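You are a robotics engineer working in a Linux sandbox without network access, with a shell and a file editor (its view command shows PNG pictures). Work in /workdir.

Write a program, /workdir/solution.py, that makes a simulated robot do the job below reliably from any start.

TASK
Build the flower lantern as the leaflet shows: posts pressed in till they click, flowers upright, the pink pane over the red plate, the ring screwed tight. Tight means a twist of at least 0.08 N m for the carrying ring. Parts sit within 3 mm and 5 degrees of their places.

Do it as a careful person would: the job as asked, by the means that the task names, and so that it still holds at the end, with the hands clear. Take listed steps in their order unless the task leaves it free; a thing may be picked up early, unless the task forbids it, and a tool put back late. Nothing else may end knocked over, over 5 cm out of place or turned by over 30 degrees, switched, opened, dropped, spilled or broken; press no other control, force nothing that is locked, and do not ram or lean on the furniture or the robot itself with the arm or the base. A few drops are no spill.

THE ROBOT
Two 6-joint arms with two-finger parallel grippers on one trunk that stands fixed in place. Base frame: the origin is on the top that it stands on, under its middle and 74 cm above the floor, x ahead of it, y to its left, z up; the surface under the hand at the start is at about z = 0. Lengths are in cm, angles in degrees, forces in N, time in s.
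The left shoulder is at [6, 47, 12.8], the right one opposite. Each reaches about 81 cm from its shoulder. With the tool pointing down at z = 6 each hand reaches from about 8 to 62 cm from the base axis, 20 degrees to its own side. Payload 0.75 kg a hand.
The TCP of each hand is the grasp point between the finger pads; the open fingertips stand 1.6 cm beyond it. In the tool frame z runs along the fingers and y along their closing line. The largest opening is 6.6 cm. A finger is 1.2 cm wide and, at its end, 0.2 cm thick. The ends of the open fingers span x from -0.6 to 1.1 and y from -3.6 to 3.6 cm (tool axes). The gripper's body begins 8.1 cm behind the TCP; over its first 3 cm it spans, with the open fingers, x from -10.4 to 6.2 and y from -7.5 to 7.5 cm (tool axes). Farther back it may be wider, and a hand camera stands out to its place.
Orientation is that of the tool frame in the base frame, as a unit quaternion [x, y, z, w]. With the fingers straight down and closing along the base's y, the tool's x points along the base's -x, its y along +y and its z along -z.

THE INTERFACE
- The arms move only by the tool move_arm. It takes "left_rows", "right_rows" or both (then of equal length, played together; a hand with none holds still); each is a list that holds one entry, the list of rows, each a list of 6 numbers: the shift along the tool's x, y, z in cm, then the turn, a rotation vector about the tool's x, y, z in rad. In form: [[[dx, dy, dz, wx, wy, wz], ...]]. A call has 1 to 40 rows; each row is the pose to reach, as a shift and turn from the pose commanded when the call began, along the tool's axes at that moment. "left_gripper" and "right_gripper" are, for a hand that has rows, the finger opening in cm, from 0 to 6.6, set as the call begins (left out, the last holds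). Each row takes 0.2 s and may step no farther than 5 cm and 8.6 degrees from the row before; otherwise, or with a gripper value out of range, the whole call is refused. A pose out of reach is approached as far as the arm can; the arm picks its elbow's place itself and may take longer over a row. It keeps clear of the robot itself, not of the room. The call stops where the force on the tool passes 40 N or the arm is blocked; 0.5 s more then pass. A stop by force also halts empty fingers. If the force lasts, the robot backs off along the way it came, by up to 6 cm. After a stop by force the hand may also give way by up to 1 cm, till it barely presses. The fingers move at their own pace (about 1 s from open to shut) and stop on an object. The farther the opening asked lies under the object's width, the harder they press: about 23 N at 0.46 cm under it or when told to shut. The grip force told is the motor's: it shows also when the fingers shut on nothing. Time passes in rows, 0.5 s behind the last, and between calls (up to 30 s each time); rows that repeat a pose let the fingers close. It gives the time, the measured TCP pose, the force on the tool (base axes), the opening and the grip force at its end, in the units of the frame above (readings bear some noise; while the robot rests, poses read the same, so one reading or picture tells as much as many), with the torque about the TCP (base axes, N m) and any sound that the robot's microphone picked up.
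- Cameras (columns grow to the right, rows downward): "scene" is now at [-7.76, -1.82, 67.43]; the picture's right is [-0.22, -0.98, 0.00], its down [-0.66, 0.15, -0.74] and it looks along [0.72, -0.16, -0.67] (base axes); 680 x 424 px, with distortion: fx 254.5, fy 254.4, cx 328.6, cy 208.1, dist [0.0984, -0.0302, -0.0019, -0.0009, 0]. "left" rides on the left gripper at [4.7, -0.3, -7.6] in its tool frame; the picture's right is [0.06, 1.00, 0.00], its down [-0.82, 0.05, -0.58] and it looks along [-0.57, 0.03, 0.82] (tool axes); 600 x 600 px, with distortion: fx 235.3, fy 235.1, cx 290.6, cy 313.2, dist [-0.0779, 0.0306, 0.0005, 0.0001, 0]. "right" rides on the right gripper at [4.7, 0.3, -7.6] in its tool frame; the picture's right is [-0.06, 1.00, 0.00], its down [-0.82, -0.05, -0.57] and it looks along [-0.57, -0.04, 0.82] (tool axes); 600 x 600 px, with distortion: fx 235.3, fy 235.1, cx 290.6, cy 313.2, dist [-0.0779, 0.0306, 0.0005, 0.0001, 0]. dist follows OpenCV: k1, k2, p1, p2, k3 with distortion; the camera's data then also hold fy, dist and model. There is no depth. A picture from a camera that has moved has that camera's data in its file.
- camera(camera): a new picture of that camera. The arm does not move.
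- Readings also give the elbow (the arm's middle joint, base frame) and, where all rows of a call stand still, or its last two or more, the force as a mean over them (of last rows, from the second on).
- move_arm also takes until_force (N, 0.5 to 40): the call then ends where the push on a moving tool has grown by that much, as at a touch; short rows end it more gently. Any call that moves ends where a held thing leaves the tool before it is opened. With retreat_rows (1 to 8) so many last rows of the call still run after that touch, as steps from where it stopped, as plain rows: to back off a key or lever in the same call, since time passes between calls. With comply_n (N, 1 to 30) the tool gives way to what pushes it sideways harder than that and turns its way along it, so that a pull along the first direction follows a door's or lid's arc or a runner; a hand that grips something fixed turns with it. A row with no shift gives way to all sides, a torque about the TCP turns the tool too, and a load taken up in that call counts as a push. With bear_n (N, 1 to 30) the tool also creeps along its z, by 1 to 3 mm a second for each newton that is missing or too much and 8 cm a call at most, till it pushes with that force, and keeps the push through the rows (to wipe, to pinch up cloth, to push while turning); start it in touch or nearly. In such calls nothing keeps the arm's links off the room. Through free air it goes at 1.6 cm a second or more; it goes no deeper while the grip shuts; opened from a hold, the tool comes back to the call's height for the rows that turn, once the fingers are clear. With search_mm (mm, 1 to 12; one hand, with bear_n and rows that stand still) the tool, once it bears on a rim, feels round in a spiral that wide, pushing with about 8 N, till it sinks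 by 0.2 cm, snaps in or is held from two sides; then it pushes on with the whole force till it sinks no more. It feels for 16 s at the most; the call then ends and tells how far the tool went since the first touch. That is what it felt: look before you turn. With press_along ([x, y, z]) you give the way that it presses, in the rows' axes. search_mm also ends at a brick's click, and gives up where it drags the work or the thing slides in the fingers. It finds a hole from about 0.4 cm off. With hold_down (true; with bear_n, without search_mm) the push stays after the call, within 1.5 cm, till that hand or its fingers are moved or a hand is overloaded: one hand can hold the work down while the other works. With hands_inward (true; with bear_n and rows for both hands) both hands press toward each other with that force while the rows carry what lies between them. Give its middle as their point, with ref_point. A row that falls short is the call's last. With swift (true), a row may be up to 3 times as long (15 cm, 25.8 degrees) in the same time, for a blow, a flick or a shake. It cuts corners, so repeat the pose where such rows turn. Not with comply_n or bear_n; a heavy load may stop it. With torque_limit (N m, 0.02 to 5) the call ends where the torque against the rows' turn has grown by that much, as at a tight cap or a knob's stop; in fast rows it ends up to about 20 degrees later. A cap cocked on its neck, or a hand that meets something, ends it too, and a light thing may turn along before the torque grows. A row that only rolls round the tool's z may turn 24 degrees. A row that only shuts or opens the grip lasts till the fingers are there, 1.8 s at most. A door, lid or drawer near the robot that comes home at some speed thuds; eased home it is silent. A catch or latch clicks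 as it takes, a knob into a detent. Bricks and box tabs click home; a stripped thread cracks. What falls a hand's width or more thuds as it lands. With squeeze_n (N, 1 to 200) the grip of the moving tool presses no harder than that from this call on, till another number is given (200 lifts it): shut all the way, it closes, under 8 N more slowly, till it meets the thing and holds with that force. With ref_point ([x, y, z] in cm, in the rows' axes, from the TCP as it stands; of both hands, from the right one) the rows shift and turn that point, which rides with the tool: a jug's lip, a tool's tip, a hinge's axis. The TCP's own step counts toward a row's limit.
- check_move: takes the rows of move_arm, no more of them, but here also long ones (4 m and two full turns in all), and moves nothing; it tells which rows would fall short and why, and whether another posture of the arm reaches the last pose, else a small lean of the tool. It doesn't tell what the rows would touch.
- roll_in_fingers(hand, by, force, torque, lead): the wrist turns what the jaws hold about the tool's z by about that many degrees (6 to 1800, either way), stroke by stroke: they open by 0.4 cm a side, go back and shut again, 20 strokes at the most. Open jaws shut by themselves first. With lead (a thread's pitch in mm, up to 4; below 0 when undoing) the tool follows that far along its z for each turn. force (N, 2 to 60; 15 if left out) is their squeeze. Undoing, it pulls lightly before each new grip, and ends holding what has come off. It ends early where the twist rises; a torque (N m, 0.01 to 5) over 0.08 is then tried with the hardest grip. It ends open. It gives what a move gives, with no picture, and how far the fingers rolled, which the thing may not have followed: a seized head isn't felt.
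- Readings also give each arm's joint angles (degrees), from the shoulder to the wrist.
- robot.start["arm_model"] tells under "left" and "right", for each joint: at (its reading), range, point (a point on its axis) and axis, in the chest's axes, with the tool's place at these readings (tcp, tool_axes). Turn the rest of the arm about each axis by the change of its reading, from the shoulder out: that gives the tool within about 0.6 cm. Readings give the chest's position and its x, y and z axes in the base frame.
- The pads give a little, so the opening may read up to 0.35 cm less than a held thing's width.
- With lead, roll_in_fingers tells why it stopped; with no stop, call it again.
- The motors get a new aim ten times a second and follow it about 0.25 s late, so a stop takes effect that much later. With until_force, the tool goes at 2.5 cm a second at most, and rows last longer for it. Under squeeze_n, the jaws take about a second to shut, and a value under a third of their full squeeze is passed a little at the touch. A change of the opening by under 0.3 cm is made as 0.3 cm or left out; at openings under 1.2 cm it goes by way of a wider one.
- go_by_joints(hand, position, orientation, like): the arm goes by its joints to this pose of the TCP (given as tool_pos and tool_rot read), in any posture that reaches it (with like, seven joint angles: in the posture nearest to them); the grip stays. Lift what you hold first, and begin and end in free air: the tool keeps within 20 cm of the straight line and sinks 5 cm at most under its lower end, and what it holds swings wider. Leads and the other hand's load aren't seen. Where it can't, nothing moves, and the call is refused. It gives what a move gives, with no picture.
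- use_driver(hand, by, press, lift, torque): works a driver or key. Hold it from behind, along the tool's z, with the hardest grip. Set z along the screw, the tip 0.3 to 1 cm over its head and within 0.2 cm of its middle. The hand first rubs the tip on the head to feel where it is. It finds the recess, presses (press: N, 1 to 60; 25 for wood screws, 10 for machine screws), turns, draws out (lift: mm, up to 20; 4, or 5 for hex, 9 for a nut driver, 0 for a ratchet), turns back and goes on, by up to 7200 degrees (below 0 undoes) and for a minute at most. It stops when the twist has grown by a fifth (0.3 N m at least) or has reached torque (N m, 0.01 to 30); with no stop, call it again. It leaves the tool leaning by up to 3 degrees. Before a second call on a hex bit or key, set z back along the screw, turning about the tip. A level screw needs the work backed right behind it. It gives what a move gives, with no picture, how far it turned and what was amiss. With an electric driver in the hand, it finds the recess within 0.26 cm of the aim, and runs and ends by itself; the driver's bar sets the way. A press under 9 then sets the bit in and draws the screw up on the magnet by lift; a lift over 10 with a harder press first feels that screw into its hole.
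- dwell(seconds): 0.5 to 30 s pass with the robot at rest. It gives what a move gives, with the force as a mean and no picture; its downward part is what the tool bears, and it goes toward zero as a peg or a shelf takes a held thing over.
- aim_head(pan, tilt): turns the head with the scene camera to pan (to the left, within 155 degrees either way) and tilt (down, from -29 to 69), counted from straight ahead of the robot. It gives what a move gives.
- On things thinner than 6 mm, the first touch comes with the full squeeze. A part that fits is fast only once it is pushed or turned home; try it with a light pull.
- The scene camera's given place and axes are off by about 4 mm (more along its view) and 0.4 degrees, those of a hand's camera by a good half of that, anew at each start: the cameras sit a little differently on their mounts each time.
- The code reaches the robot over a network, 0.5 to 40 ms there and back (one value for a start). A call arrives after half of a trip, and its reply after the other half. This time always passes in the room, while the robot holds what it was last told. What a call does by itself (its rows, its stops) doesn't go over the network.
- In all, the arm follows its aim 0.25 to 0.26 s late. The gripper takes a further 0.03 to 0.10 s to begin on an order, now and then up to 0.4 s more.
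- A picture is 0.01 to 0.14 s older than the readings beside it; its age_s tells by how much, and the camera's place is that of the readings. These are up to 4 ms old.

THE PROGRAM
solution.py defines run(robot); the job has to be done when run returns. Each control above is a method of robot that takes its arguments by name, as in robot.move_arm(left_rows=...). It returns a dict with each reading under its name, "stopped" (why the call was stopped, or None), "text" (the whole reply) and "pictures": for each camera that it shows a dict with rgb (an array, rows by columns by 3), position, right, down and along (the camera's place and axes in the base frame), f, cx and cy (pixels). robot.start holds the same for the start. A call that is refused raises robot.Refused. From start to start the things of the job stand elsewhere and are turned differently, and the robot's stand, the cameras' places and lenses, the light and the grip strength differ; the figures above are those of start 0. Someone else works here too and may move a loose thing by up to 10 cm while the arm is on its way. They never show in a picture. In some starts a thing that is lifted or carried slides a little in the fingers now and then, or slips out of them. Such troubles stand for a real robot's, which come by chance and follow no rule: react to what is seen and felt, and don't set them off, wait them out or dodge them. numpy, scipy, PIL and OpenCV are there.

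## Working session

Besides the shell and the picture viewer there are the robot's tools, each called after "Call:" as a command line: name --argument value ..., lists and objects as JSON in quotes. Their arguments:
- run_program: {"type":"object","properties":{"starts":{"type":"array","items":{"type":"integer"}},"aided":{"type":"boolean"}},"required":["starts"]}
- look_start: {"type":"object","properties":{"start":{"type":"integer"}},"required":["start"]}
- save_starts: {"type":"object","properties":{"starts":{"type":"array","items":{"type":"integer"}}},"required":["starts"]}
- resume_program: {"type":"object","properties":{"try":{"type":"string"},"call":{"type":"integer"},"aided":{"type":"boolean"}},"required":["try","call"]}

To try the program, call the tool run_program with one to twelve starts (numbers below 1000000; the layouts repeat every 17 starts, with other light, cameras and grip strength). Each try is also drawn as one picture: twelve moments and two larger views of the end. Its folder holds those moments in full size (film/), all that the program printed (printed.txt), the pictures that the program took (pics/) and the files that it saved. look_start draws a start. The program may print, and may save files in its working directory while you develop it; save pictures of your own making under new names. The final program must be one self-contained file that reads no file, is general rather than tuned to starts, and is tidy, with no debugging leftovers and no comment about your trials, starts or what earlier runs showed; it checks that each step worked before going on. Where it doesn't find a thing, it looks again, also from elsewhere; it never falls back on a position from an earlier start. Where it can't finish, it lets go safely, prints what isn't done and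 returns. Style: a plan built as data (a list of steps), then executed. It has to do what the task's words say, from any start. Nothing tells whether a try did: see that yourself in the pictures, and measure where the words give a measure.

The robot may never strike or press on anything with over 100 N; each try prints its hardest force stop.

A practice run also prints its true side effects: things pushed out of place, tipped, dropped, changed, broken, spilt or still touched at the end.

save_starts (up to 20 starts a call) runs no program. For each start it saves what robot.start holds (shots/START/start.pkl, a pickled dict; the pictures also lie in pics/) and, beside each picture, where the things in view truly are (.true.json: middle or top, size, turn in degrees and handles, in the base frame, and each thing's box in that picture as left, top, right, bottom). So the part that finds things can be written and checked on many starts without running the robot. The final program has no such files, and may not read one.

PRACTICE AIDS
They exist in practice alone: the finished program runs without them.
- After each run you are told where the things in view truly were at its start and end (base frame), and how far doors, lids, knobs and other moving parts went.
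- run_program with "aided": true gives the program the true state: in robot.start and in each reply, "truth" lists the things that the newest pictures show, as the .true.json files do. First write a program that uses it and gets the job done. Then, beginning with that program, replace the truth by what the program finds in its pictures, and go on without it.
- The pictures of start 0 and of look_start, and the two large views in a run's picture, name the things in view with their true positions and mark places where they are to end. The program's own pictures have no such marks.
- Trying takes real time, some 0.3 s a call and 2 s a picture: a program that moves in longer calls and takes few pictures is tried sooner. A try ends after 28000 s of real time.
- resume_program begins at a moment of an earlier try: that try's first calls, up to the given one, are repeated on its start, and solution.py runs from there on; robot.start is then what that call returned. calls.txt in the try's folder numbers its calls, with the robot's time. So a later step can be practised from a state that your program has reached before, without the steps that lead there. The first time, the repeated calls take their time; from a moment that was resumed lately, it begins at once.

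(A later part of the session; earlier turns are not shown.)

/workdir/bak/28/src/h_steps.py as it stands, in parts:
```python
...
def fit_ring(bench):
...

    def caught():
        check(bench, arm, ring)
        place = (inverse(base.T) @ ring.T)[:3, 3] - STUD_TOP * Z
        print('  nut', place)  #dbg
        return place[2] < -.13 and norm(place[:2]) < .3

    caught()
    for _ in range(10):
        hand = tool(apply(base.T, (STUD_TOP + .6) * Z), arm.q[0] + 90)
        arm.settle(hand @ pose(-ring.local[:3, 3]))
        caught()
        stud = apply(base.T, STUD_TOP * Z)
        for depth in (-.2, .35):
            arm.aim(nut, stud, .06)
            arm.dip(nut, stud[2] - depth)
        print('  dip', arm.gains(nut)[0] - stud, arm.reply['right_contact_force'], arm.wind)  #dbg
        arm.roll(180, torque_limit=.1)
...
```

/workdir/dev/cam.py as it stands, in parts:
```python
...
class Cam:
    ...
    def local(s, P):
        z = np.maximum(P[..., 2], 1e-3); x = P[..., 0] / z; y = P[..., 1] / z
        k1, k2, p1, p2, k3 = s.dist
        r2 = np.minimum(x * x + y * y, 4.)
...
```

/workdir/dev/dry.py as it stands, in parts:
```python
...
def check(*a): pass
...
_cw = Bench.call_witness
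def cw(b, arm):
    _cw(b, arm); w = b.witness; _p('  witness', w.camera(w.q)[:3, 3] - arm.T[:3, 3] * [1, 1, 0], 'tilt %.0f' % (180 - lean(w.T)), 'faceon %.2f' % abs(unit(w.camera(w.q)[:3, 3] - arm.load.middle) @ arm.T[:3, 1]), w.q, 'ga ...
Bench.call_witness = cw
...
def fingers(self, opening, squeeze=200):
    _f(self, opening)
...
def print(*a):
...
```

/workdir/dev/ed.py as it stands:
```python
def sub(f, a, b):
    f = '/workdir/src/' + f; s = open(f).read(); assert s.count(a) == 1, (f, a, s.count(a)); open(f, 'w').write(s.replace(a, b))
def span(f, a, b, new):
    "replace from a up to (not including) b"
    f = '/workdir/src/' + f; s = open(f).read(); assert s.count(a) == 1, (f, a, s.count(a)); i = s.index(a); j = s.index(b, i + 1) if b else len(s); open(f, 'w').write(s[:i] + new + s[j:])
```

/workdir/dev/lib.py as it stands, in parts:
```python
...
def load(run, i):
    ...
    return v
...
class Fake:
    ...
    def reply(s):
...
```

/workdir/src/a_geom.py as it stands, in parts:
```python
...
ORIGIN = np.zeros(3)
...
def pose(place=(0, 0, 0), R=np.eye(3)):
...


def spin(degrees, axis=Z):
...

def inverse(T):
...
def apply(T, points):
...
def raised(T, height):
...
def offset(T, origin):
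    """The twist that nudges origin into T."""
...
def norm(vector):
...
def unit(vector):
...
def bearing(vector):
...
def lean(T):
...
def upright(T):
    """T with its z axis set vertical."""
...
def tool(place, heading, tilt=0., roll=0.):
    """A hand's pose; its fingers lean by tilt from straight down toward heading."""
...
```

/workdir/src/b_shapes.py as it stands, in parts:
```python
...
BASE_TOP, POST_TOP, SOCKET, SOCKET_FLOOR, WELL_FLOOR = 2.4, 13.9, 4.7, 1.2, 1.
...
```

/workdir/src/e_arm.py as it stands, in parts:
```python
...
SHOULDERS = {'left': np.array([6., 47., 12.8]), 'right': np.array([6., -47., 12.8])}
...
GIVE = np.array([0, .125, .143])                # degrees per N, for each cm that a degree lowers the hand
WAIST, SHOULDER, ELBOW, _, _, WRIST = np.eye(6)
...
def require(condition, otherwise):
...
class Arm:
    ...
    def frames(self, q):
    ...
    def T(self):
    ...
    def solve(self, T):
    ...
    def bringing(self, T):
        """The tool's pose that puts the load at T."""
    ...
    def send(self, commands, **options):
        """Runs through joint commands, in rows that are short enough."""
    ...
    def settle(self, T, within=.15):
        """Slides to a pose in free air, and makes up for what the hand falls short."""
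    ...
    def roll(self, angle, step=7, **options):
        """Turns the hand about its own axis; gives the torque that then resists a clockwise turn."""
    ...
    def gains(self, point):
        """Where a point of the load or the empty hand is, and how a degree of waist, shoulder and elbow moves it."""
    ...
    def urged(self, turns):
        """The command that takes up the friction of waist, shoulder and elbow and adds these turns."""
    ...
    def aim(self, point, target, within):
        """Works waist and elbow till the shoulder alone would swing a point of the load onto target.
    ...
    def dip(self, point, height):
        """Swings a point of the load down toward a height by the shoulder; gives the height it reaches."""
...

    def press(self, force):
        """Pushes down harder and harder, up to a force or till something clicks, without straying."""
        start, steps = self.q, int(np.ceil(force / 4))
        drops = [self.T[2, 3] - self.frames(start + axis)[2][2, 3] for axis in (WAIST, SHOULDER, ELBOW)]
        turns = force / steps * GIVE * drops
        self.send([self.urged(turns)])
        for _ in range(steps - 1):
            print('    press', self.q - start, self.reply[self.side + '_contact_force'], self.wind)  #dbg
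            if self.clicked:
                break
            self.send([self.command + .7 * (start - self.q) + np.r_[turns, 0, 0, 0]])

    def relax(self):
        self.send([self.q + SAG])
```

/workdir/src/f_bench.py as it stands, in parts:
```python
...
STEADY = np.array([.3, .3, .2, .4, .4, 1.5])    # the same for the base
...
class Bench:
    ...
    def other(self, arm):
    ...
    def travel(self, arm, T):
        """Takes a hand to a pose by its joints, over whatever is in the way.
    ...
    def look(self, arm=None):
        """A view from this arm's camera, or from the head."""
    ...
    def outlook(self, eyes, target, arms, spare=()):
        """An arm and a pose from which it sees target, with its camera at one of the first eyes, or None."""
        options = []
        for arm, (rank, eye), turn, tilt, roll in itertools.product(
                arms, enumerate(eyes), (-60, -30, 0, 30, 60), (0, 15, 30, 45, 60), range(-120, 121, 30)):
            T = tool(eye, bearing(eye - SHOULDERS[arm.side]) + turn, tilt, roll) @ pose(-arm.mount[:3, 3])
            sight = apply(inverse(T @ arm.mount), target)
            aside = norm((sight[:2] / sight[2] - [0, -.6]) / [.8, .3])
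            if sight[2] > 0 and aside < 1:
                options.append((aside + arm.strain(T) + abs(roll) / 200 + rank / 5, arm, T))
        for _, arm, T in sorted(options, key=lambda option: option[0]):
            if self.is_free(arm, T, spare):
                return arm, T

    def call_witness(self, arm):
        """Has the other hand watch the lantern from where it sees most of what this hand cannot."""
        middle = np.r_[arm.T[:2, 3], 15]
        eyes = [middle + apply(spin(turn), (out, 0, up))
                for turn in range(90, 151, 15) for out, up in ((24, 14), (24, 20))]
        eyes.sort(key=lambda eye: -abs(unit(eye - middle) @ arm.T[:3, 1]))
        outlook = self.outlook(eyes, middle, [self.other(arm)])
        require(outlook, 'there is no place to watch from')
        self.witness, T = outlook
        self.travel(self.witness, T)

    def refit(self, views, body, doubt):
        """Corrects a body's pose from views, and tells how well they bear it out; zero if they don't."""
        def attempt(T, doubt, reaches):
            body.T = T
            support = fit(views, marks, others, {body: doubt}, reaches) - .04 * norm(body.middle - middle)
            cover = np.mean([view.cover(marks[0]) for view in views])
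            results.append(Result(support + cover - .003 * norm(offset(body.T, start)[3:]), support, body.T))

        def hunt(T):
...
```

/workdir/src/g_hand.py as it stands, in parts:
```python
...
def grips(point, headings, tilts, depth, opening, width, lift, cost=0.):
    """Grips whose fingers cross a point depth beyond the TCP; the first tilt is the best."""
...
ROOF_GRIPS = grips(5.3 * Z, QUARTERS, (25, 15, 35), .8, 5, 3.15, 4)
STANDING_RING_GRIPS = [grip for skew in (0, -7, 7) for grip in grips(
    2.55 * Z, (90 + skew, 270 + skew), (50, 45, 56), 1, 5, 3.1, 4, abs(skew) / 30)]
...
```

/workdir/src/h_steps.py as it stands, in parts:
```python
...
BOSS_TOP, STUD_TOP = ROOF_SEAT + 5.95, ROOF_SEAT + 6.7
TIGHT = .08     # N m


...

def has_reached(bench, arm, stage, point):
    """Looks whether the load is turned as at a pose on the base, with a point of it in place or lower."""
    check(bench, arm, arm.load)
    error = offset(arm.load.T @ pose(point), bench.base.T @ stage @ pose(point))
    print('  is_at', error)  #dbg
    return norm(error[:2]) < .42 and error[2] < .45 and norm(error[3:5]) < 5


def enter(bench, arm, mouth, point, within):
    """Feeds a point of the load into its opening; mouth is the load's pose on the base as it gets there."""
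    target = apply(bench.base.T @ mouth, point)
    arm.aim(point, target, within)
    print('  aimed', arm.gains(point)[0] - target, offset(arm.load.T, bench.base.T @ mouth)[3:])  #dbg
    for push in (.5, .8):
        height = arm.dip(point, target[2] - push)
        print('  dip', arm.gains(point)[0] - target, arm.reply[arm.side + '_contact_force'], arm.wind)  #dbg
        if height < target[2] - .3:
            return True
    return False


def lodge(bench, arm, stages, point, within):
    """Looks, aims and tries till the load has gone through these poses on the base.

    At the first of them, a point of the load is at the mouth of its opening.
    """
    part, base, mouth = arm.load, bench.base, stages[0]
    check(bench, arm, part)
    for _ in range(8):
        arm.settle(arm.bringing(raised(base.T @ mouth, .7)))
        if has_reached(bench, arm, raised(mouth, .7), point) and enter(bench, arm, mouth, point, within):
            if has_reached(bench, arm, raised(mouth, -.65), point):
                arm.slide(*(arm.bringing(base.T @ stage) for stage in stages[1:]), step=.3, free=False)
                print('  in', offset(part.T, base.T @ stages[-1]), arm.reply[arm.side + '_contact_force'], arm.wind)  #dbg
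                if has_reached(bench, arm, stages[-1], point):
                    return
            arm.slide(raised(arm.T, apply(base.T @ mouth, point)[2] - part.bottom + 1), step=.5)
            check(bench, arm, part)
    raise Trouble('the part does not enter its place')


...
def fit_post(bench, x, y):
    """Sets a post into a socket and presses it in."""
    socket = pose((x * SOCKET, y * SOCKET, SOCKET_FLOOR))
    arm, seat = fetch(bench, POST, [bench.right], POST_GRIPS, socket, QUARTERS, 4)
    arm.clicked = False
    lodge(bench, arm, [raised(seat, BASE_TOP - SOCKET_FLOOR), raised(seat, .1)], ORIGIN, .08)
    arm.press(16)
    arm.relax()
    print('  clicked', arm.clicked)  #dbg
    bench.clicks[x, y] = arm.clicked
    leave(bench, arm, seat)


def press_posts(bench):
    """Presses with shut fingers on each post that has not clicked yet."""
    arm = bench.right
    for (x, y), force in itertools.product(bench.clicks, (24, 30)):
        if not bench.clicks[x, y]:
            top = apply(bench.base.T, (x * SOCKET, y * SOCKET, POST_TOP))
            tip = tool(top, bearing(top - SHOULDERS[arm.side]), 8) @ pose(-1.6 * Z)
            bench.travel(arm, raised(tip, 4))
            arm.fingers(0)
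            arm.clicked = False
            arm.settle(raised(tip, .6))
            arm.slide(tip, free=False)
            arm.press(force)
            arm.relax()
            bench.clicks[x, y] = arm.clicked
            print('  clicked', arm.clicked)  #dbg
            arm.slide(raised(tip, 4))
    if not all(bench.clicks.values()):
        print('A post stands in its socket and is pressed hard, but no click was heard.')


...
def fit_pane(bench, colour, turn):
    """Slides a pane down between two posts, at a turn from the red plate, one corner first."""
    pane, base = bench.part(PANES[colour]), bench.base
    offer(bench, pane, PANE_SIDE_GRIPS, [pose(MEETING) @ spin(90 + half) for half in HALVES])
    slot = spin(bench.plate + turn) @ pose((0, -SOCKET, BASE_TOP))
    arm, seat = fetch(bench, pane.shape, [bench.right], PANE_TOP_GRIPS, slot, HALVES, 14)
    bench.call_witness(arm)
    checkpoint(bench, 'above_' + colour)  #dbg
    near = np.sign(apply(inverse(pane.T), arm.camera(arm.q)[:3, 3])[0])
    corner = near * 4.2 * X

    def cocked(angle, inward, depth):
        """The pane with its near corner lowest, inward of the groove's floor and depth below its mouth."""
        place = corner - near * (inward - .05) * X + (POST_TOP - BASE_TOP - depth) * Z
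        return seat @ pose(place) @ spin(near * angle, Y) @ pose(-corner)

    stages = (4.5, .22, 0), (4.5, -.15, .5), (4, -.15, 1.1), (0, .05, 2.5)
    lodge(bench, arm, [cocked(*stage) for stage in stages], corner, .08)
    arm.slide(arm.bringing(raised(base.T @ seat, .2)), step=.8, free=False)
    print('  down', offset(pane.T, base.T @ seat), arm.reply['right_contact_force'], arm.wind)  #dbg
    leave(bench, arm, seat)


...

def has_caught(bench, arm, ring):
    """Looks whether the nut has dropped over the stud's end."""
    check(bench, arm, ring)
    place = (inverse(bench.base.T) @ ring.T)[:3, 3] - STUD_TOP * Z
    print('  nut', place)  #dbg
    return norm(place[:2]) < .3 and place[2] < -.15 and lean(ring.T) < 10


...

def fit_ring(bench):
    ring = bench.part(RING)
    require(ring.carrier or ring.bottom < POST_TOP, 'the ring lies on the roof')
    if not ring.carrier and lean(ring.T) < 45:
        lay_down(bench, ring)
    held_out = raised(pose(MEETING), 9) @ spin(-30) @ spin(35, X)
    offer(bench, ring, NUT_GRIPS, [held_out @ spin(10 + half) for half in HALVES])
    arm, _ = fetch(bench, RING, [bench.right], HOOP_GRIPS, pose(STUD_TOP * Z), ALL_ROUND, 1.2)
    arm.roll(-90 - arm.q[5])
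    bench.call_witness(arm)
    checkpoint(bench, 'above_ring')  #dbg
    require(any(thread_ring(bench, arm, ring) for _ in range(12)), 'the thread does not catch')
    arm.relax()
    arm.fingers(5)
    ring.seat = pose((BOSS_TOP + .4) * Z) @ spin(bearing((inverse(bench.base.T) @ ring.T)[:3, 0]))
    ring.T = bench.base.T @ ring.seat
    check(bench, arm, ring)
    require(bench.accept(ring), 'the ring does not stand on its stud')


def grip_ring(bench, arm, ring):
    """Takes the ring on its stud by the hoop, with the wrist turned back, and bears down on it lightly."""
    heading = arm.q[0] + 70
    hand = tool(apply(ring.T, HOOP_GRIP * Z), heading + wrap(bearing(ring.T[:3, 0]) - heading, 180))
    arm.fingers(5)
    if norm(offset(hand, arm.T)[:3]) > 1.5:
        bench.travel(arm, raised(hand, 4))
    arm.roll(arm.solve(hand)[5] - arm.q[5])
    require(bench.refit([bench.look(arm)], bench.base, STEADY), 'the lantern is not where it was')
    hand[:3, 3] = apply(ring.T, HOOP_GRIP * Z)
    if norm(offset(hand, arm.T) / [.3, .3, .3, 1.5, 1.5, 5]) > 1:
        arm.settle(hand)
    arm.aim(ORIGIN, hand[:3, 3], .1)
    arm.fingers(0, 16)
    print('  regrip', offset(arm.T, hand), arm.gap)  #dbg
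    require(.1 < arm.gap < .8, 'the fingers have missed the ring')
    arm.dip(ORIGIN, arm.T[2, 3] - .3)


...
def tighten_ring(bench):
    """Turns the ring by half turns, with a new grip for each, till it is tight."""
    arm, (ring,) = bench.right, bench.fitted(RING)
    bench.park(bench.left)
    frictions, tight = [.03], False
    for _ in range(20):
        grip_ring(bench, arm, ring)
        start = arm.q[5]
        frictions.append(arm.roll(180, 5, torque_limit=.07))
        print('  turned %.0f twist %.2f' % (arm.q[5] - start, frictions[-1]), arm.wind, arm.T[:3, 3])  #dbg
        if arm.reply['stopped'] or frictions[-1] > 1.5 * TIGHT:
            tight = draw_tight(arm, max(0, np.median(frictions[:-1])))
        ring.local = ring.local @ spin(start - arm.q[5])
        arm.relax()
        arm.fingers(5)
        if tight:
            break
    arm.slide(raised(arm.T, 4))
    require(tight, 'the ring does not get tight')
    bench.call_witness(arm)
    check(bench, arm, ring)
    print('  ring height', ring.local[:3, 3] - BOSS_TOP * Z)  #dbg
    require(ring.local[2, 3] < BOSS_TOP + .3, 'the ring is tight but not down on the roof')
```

View /workdir/v/a.png

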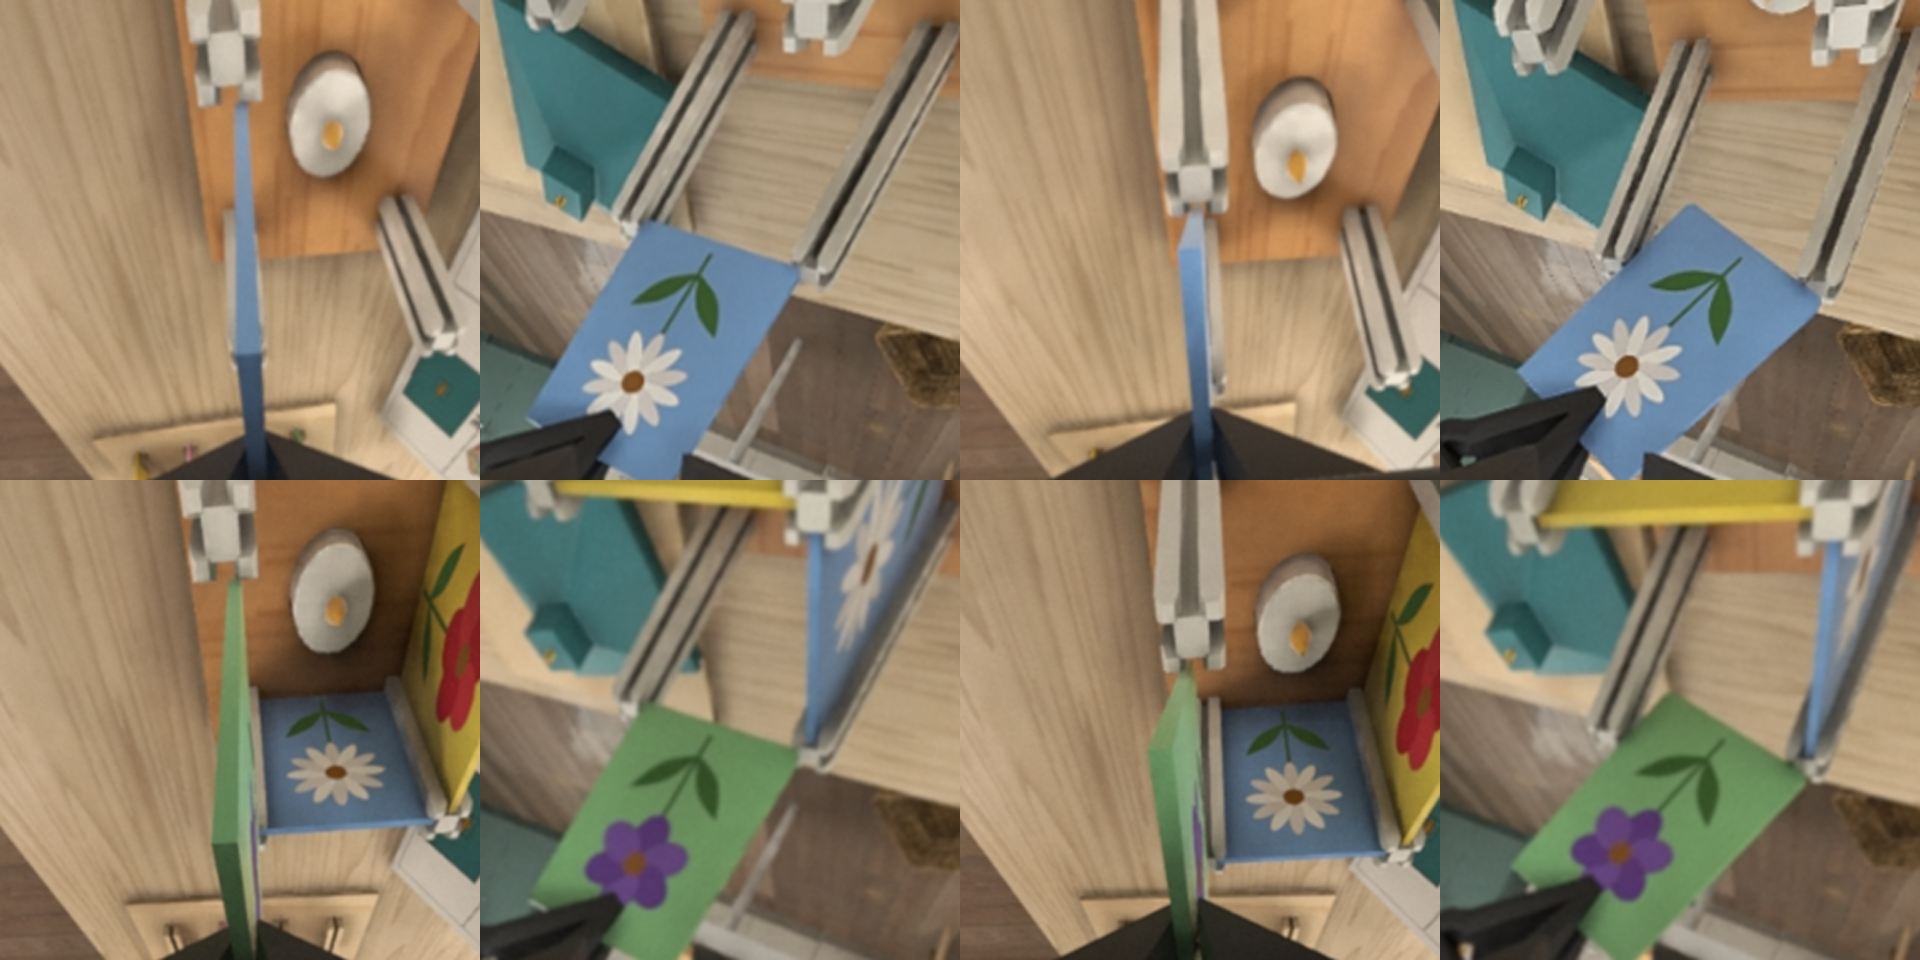

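```bash
cd /workdir; cat > /tmp/e5.py <<'EOF'
exec(open('/workdir/dev/ed.py').read())
# press
span('e_arm.py', "    def press(self, force):", "    def relax(self):", '''    def press(self, force):
        """Pushes down harder and harder, up to a force or till something clicks; it may sink by 1 cm, but not stray."""
        start, held, steps = self.T, self.q, int(np.ceil(force / 4))
        drops = [start[2, 3] - self.frames(held + axis)[2][2, 3] for axis in (WAIST, SHOULDER, ELBOW)]
        turns = force / steps * GIVE * drops
        self.send([self.urged(turns)])
        for _ in range(steps - 1):
            print('    press', self.T[:3, 3] - start[:3, 3], self.reply[self.side + '_contact_force'], self.wind)  #dbg
            if self.clicked:
                break
            sunk = self.solve(raised(start, np.clip(self.T[2, 3] - start[2, 3], -1, 0)))
            self.send([self.command + sunk - held + .7 * (sunk - self.q) + np.r_[turns, 0, 0, 0]])
            held = sunk

''')
sub('h_steps.py', "arm.press(16)", "arm.press(20)")
span('h_steps.py', "    arm = bench.right\n    for (x, y), force", "            arm.clicked = False\n            arm.settle", '''    arm, base = bench.right, bench.base
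    for (x, y), force in itertools.product(bench.clicks, (24, 28, 32)):
        if not bench.clicks[x, y]:
            top = x * SOCKET, y * SOCKET, POST_TOP
            tip = tool(ORIGIN, bearing(apply(base.T, top) - SHOULDERS[arm.side]), 8) @ pose(-1.6 * Z)
            bench.travel(arm, raised(pose(apply(base.T, top)) @ tip, 4))
            require(bench.refit([bench.look(arm)], base, STEADY), 'the lantern is not where it was')
            tip = pose(apply(base.T, top)) @ tip
            arm.fingers(0)
''')
# pane across its groove
span('h_steps.py', "def has_reached(", "def enter(", '''def has_reached(bench, arm, stage, point, across=.42):
    """Looks whether the load is turned as at a pose on the base, with a point of it in place or lower.

    across is how far that point may be off along the load's own y.
    """
    check(bench, arm, arm.load)
    goal = bench.base.T @ stage @ pose(point)
    error = offset(arm.load.T @ pose(point), goal)
    print('  is_at', error)  #dbg
    return norm(error[:2]) < .42 and abs(error[:3] @ goal[:3, 1]) < across and error[2] < .45 and norm(error[3:5]) < 5


''')
sub('h_steps.py', "def lodge(bench, arm, stages, point, within):", "def lodge(bench, arm, stages, point, within, across=.42):")
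sub('h_steps.py', "if has_reached(bench, arm, raised(mouth, -.65), point):", "if has_reached(bench, arm, raised(mouth, -.65), point, across):")
sub('h_steps.py', "corner, .08)", "corner, .08, .18)")
sub('h_steps.py', "    for _ in range(8):\n        arm.settle(arm.bringing(raised(base.T @ mouth, .7)))", "    for _ in range(10):\n        arm.settle(arm.bringing(raised(base.T @ mouth, .7)))")
# standing ring
span('g_hand.py', "STANDING_RING_GRIPS =", "NUT_GRIPS", "STANDING_RING_GRIPS = grips(2.55 * Z, (90, 270), (50, 45, 56, 62), 1, 5, 3.1, 4)\n")
# witness
span('f_bench.py', "    def call_witness(", "    def refit(", '''    def call_witness(self, arm, height=15, stands=((24, 14), (24, 20))):
        """Has the other hand watch the lantern from where it sees most of what this hand cannot.

        stands tell how far out from a point at that height, and how far above it, its camera may be.
        """
        middle = np.r_[arm.T[:2, 3], height]
        eyes = [middle + apply(spin(turn), (out, 0, up)) for turn in range(90, 151, 15) for out, up in stands]
        eyes.sort(key=lambda eye: -abs(unit(eye - middle) @ arm.T[:3, 1]) + norm(eye - middle) / 40)
        outlook = self.outlook(eyes, middle, [self.other(arm)])
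        require(outlook, 'there is no place to watch from')
        self.witness, T = outlook
        self.travel(self.witness, T)

''')
sub('f_bench.py', "(0, 15, 30, 45, 60), range(-120, 121, 30)):", "range(0, 76, 15), range(-120, 121, 30)):")
sub('h_steps.py', "TIGHT = .08     # N m\n", "RING_STANDS = (15, 6), (18, 7), (21, 9), (24, 11)    # from where the small ring is watched\nTIGHT = .08     # N m\n")
sub('h_steps.py', "    arm.roll(-90 - arm.q[5])\n    bench.call_witness(arm)\n", "    arm.roll(arm.q[0] - arm.q[5])\n    bench.call_witness(arm, BOSS_TOP, RING_STANDS)\n")
sub('h_steps.py', "    bench.call_witness(arm)\n    check(bench, arm, ring)\n    print('  ring height'", "    bench.call_witness(arm)\n    check(bench, arm, ring)\n    print('  ring height'")
span('h_steps.py', "def has_caught(", "def fit_ring(", '''def has_caught(bench, arm, ring, aside):
    """Looks whether the nut is lower than the stud's end, and no farther than aside from its axis."""
    check(bench, arm, ring)
    place = (inverse(bench.base.T) @ ring.T)[:3, 3] - STUD_TOP * Z
    print('  nut', place)  #dbg
    return norm(place[:2]) < aside and place[2] < -.15


def thread_ring(bench, arm, ring):
    """Holds the ring upright, bears on the stud with it and works it to and fro; tells whether it has caught."""
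    check(bench, arm, ring)
    held = tool(ORIGIN, 0) @ ring.local
    held = upright(held) if lean(held) > 5 else held
    arm.settle(arm.bringing(pose(apply(bench.base.T, (STUD_TOP + .6) * Z), held[:3, :3])))
    check(bench, arm, ring)
    if lean(ring.T) > 7:
        return False
    stud = apply(bench.base.T, STUD_TOP * Z)
    for depth in (-.2, .35):
        arm.aim(ORIGIN, stud, .06)
        arm.dip(ORIGIN, stud[2] - depth)
    print('  dip', arm.gains(ORIGIN)[0] - stud, arm.reply['right_contact_force'], arm.wind, 'ecc', ring.local[:2, 3])  #dbg
    middle = arm.q[5]
    swing = np.degrees(.15 / max(norm(ring.local[:2, 3]), .15))     # it must not take the nut far aside
    for angle in (-swing, swing, 0):
        arm.roll(middle + angle - arm.q[5], torque_limit=.1)
        print('  turned', arm.gains(ORIGIN)[0] - stud, arm.reply['right_contact_force'], arm.wind)  #dbg
    if has_caught(bench, arm, ring, .3) and lean(ring.T) < 8:
        return True
    arm.dip(ORIGIN, stud[2] + .3)       # a nut that has caught now takes the roof along
    caught = has_caught(bench, arm, ring, .8)
    arm.dip(ORIGIN, stud[2] + (-.3 if caught else .6))
    return caught


''')
sub('h_steps.py', "arm.dip(ORIGIN, arm.T[2, 3] - .3)", "arm.dip(ORIGIN, arm.T[2, 3] - .4)")
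sub('h_steps.py', "    heading = arm.q[0] + 70\n", "    heading = arm.q[0] + 73\n")
sub('h_steps.py', "frictions.append(arm.roll(180, 5, torque_limit=.07))", "frictions.append(arm.roll(min(180, 150 - start), 5, torque_limit=.07))")
sub('h_steps.py', "    heading = arm.q[0] + 73\n", "    heading = arm.q[0] + 70\n")
EOF
python /tmp/e5.py; sed -i 's/^def cw(b, arm):/def cw(b, arm, *a):/; s/_cw(b, arm); w/_cw(b, arm, *a); w/' dev/dry.py;  S="base light post1 post2 post3 post4 blue yellow green pink roof ring" python dev/dry.py 0 1 2 10 2>&1 | grep -E "^start|witness|^roof|^ring|TROU|left cost" | awk '/^start/{print;f=0} /^roof/{f=1;next} f||/witn/' | head -70
```

```text
start 0
  witness [-0. 24. 29.] tilt 60 faceon 0.96 [-30.09  14.49  78.68 -59.53  72.75  53.55] gap 5.7
  witness [-16.97  16.97  35.  ] tilt 45 faceon 0.62 [-78.24   5.7   74.52  26.29  62.7  -38.12] gap 6.5
  witness [-20.78  12.    29.  ] tilt 60 faceon 0.83 [-72.86   9.79  85.3   47.48  39.92 -87.97] gap 6.4
  witness [ 0. 24. 29.] tilt 60 faceon 0.96 [-46.48  13.44  79.85 -46.11  41.31  86.18] gap 6.1
  witness [-0. 24. 29.] tilt 60 faceon 0.94 [-42.68   6.41  89.48 -48.56  39.77  89.44] gap 5.9
  choose left cost 1.46 tilt 50 heading -4
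  choose left cost 1.46 tilt 50 heading -4
  choose left cost 0.96 tilt 50 heading -4
  choose left cost 0.84 tilt 6 heading 15
  choose left cost 0.34 tilt 6 heading 15
  witness [-0.  18.  26.1] tilt 60 faceon 0.99 [-45.    19.24  75.97 -49.26  41.67  60.61] gap 2.7
ring calls 37 rows 258 cpu 7.2
start 1
  witness [ 0. 24. 29.] tilt 60 faceon 0.96 [-30.03  14.49  78.88 -59.59  72.7   53.76] gap 5.8
  witness [-16.97  16.97  35.  ] tilt 45 faceon 0.62 [-78.21   5.49  74.93  26.32  62.5  -38.19] gap 6.5
  witness [-20.78  12.    29.  ] tilt 60 faceon 0.83 [-72.89   9.72  85.59  47.7   39.79 -88.26] gap 6.5
  witness [ 0. 24. 29.] tilt 60 faceon 0.96 [-46.35  13.53  79.81 -46.25  41.36  86.37] gap 6.2
  witness [-20.78  12.    35.  ] tilt 45 faceon 0.75 [-78.38  17.03  58.78  25.08  66.46 -35.54] gap 6.3
  choose left cost 2.67 tilt 45 heading 5
  choose left cost 2.67 tilt 45 heading 5
  choose left cost 2.17 tilt 45 heading 5
  choose left cost 0.88 tilt 6 heading 30
  choose left cost 0.38 tilt 6 heading 30
  witness [-0.  18.  26.1] tilt 60 faceon 0.99 [-44.91  19.28  76.09 -49.45  41.64  60.87] gap 2.7
ring calls 38 rows 246 cpu 6.0
start 2
  witness [-0. 24. 29.] tilt 60 faceon 0.96 [-28.92  13.36  80.54 -59.74  72.55  54.3 ] gap 5.6
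  witness [-20.78  12.    35.  ] tilt 45 faceon 0.76 [-86.33  16.9   58.99  40.53  83.91 -63.04] gap 5.4
  witness [-20.78  12.    29.  ] tilt 60 faceon 0.83 [-72.42   7.95  88.01  48.25  39.31 -88.96] gap 6.4
  witness [ 0. 24. 29.] tilt 60 faceon 0.96 [-45.6   12.18  81.68 -46.68  41.02  86.95] gap 6.2
  witness [-20.78  12.    35.  ] tilt 45 faceon 0.75 [-78.03  14.8   62.1   25.27  65.46 -36.01] gap 6.3
  choose left cost 1.30 tilt 50 heading -2
  choose left cost 1.30 tilt 50 heading -2
  choose left cost 0.80 tilt 50 heading -2
  choose left cost 0.84 tilt 6 heading 15
  choose left cost 0.34 tilt 6 heading 15
  witness [ 0.  18.  26.1] tilt 60 faceon 0.99 [-44.11  17.9   78.15 -50.09  41.27  61.74] gap 2.6
ring calls 37 rows 250 cpu 7.8
start 10
  witness [ 0. 24. 29.] tilt 60 faceon 0.96 [-30.04  14.56  78.75 -59.57  72.72  53.69] gap 5.7
  witness [-16.97  16.97  35.  ] tilt 45 faceon 0.62 [-78.17   5.55  74.81  26.28  62.53 -38.12] gap 6.5
  witness [-20.78  12.    29.  ] tilt 60 faceon 0.83 [-72.83   9.73  85.55  47.63  39.78 -88.16] gap 6.4
  witness [ 0. 24. 29.] tilt 60 faceon 0.96 [-46.38  13.56  79.71 -46.16  41.39  86.26] gap 6.2
  witness [-20.78  12.    35.  ] tilt 45 faceon 0.75 [-78.35  17.1   58.63  25.05  66.52 -35.47] gap 6.3
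  choose left cost 2.98 tilt 45 heading 7
  choose left cost 2.98 tilt 45 heading 7
  choose left cost 2.48 tilt 45 heading 7
  choose left cost 0.88 tilt 6 heading 30
  choose left cost 0.38 tilt 6 heading 30
  witness [ 0.  18.  26.1] tilt 60 faceon 0.99 [-44.92  19.33  75.95 -49.37  41.69  60.76] gap 2.7
ring calls 38 rows 248 cpu 9.1
```

```bash
cd /workdir; ls; ls bak | tail -3; mkdir -p bak/30 && cp -r src bak/30/; wc -l src/*; cat mk.sh; cat dev/x2.py dev/r0.py dev/r2.py dev/hooks.py
```

```text
__pycache__
bak
dev
mk.sh
pics
runs
shots
solution.py
src
start0
v
27
28
29
   98 src/a_geom.py
  159 src/b_shapes.py
  305 src/c_vision.py
  122 src/d_seek.py
  224 src/e_arm.py
  295 src/f_bench.py
  180 src/g_hand.py
  332 src/h_steps.py
   72 src/i_plan.py
 1787 total
#!/bin/bash
cd /workdir; cat src/[a-z]_*.py dev/hooks.py "$@" > solution.py; python -m py_compile solution.py
NAMES = 'cal survey base light post1 post2 post3 post4 press plate blue yellow green pink roof ring tight'.split()
STEPS = [(n, *s[1:]) for n, s in zip(NAMES, PLAN)]
def go(b, first=None, last=None):
    try:
        for step in STEPS[NAMES.index(first) if first else 0: NAMES.index(last) + 1 if last else None]:
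            if not carry_out(b, *step): break
    except Exception:
        print(traceback.format_exc()); checkpoint(b, 'fail')
_run = run
def run(robot):
    global _bench
    try: _run(Proxy(robot))
    except Exception: print(traceback.format_exc())
def run(robot):
    b = auto(robot, *[('033_start%d' % k, 'above_ring') for k in (39, 17, 20, 21, 24, 26, 27)])
    go(b, 'ring', 'tight'); withdraw(b)

# ---- dev hooks
import pickle, time, sys, traceback, os
np.set_printoptions(precision=2, suppress=True, linewidth=200)
if __name__ == '<run_path>':
    _log = open('log.txt', 'w', buffering=1); _print = print
    def print(*a, **k): _print(*a, file=_log, **k)
class Proxy:
    def __init__(s, robot): s.__dict__.update(r=robot, n=0, shots=0, clock=0, start=robot.start, Refused=robot.Refused, last=robot.start, truth=robot.start.get('truth', []))
    def __getattr__(s, k):
        f = getattr(s.r, k)
        def call(**kw):
            r = f(**kw); s.n += 1; s.last = r; s.clock = r.get('clock', s.clock)
            if k == 'camera': s.truth = r.get('truth', [])
            if r.get('stopped'): print('   [%d] STOP' % s.n, r['stopped'])
            extra = {a: b for a, b in r.items() if 'sound' in a or 'heard' in a}
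            if extra: print('   [%d]' % s.n, extra)
            return r
        return call
def _names():
    d = {id(v): ('g', k) for k, v in globals().items() if isinstance(v, (type, Shape, Body)) and not k.startswith('_') and (not isinstance(v, type) or v.__module__ == Shape.__module__)}
    d.update({id(v): ('p', k) for k, v in PANES.items()}); return d
def dump(obj, name):
    names = _names()
    class P(pickle.Pickler):
        def persistent_id(s, o): return ('r', 0) if isinstance(o, Proxy) else names.get(id(o))
    with open(name, 'wb') as f: P(f).dump(obj)
def undump(name, robot=None):
    class U(pickle.Unpickler):
        def persistent_load(s, p): return robot if p[0] == 'r' else PANES[p[1]] if p[0] == 'p' else globals()[p[1]]
    return U(open(name, 'rb')).load()
_look = Bench.look
def _saving_look(self, arm=None):
    v = _look(self, arm); r = self.robot; name = arm.side if arm else 'scene'
    v.number = r.shots
    dump(dict(pic=r.last['pictures'][name], cam=name, T=v.T, tint=v.tint, hands=v.hands, truth=r.truth, call=r.n, things=self.things,
              arms={a.side: dict(q=a.q, error=a.error, gap=a.gap, mount=a.mount, T=a.T, load=a.load) for a in self.arms}), 'shot%03d.pkl' % r.shots)
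    r.shots += 1
    return v
Bench.look = _saving_look
def true_of(truth, body):
    key = {BASE: 'base', POST: 'corner post', ROOF: 'roof', RING: 'ring', LIGHT: 'votive'}.get(body.shape, body.shape.colour + ' flower')
    c = [t for t in truth if key in t['name']]
    return min(c, key=lambda t: norm(np.array(t['centre']) - body.middle)) if c else None
def tell(bench, body, tag=''):
    t = true_of(bench.robot.truth, body)
    s = '%s %s %s yaw %.1f lean %.1f' % (tag, body.shape.colour, body.T[:3, 3], bearing(body.T[:3, 0]), lean(body.T))
    if t: s += ' | true c %s yaw %s tilt %s foot %s dxy %s' % (t['centre'], t['yaw'], t['tilt'], t['foot_top_z'], (body.middle - t['centre'])[:2])
    print(s)
def checkpoint(bench, tag):
    dump((bench, bench.robot.n, bench.robot.shots), 'state_%s.pkl' % tag)
    print('== %s call %d clock %.0f real %.0f cpu %.0f' % (tag, bench.robot.n, bench.robot.clock, time.time() - _t0, time.process_time()))
_t0 = time.time()
def resume(robot, run, tag):
    p = Proxy(robot); bench, p.n, p.shots = undump('/workdir/runs/%s/state_%s.pkl' % (run, tag), p); return bench
def rel(bench, part):
    t, tb = true_of(bench.robot.truth, part), true_of(bench.robot.truth, bench.base)
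    d = part.middle - bench.base.middle
    print('  rel', part.shape.colour, d, 'lean %.1f' % lean(part.T), *(('err', d - np.subtract(t['centre'], tb['centre']), 'tilt', t['tilt'], 'foot', t['foot_top_z'], 'base', tb['centre'], tb['yaw']) if t and tb else ()))
def auto(robot, *cands):
    "resume the candidate (run, tag) that fits robot.start"
    st = robot.start; best = None
    for run, tag in cands:
        b, n, shots = undump('/workdir/runs/%s/state_%s.pkl' % (run, tag))
        d = 99
        if 'right_tool_pos' in st: d = sum(abs(joints(a.side, read_pose(st, a.side)) - a.q).sum() for a in b.arms)
        elif os.path.exists('/workdir/runs/%s/shot%03d.pkl' % (run, shots - 1)):
            s = undump('/workdir/runs/%s/shot%03d.pkl' % (run, shots - 1))
            if s['cam'] in st['pictures']: d = norm(np.subtract(s['pic']['position'], st['pictures'][s['cam']]['position']))
        if best is None or d < best[0]: best = d, run, tag
    print('resuming', best); return resume(robot, *best[1:])
```

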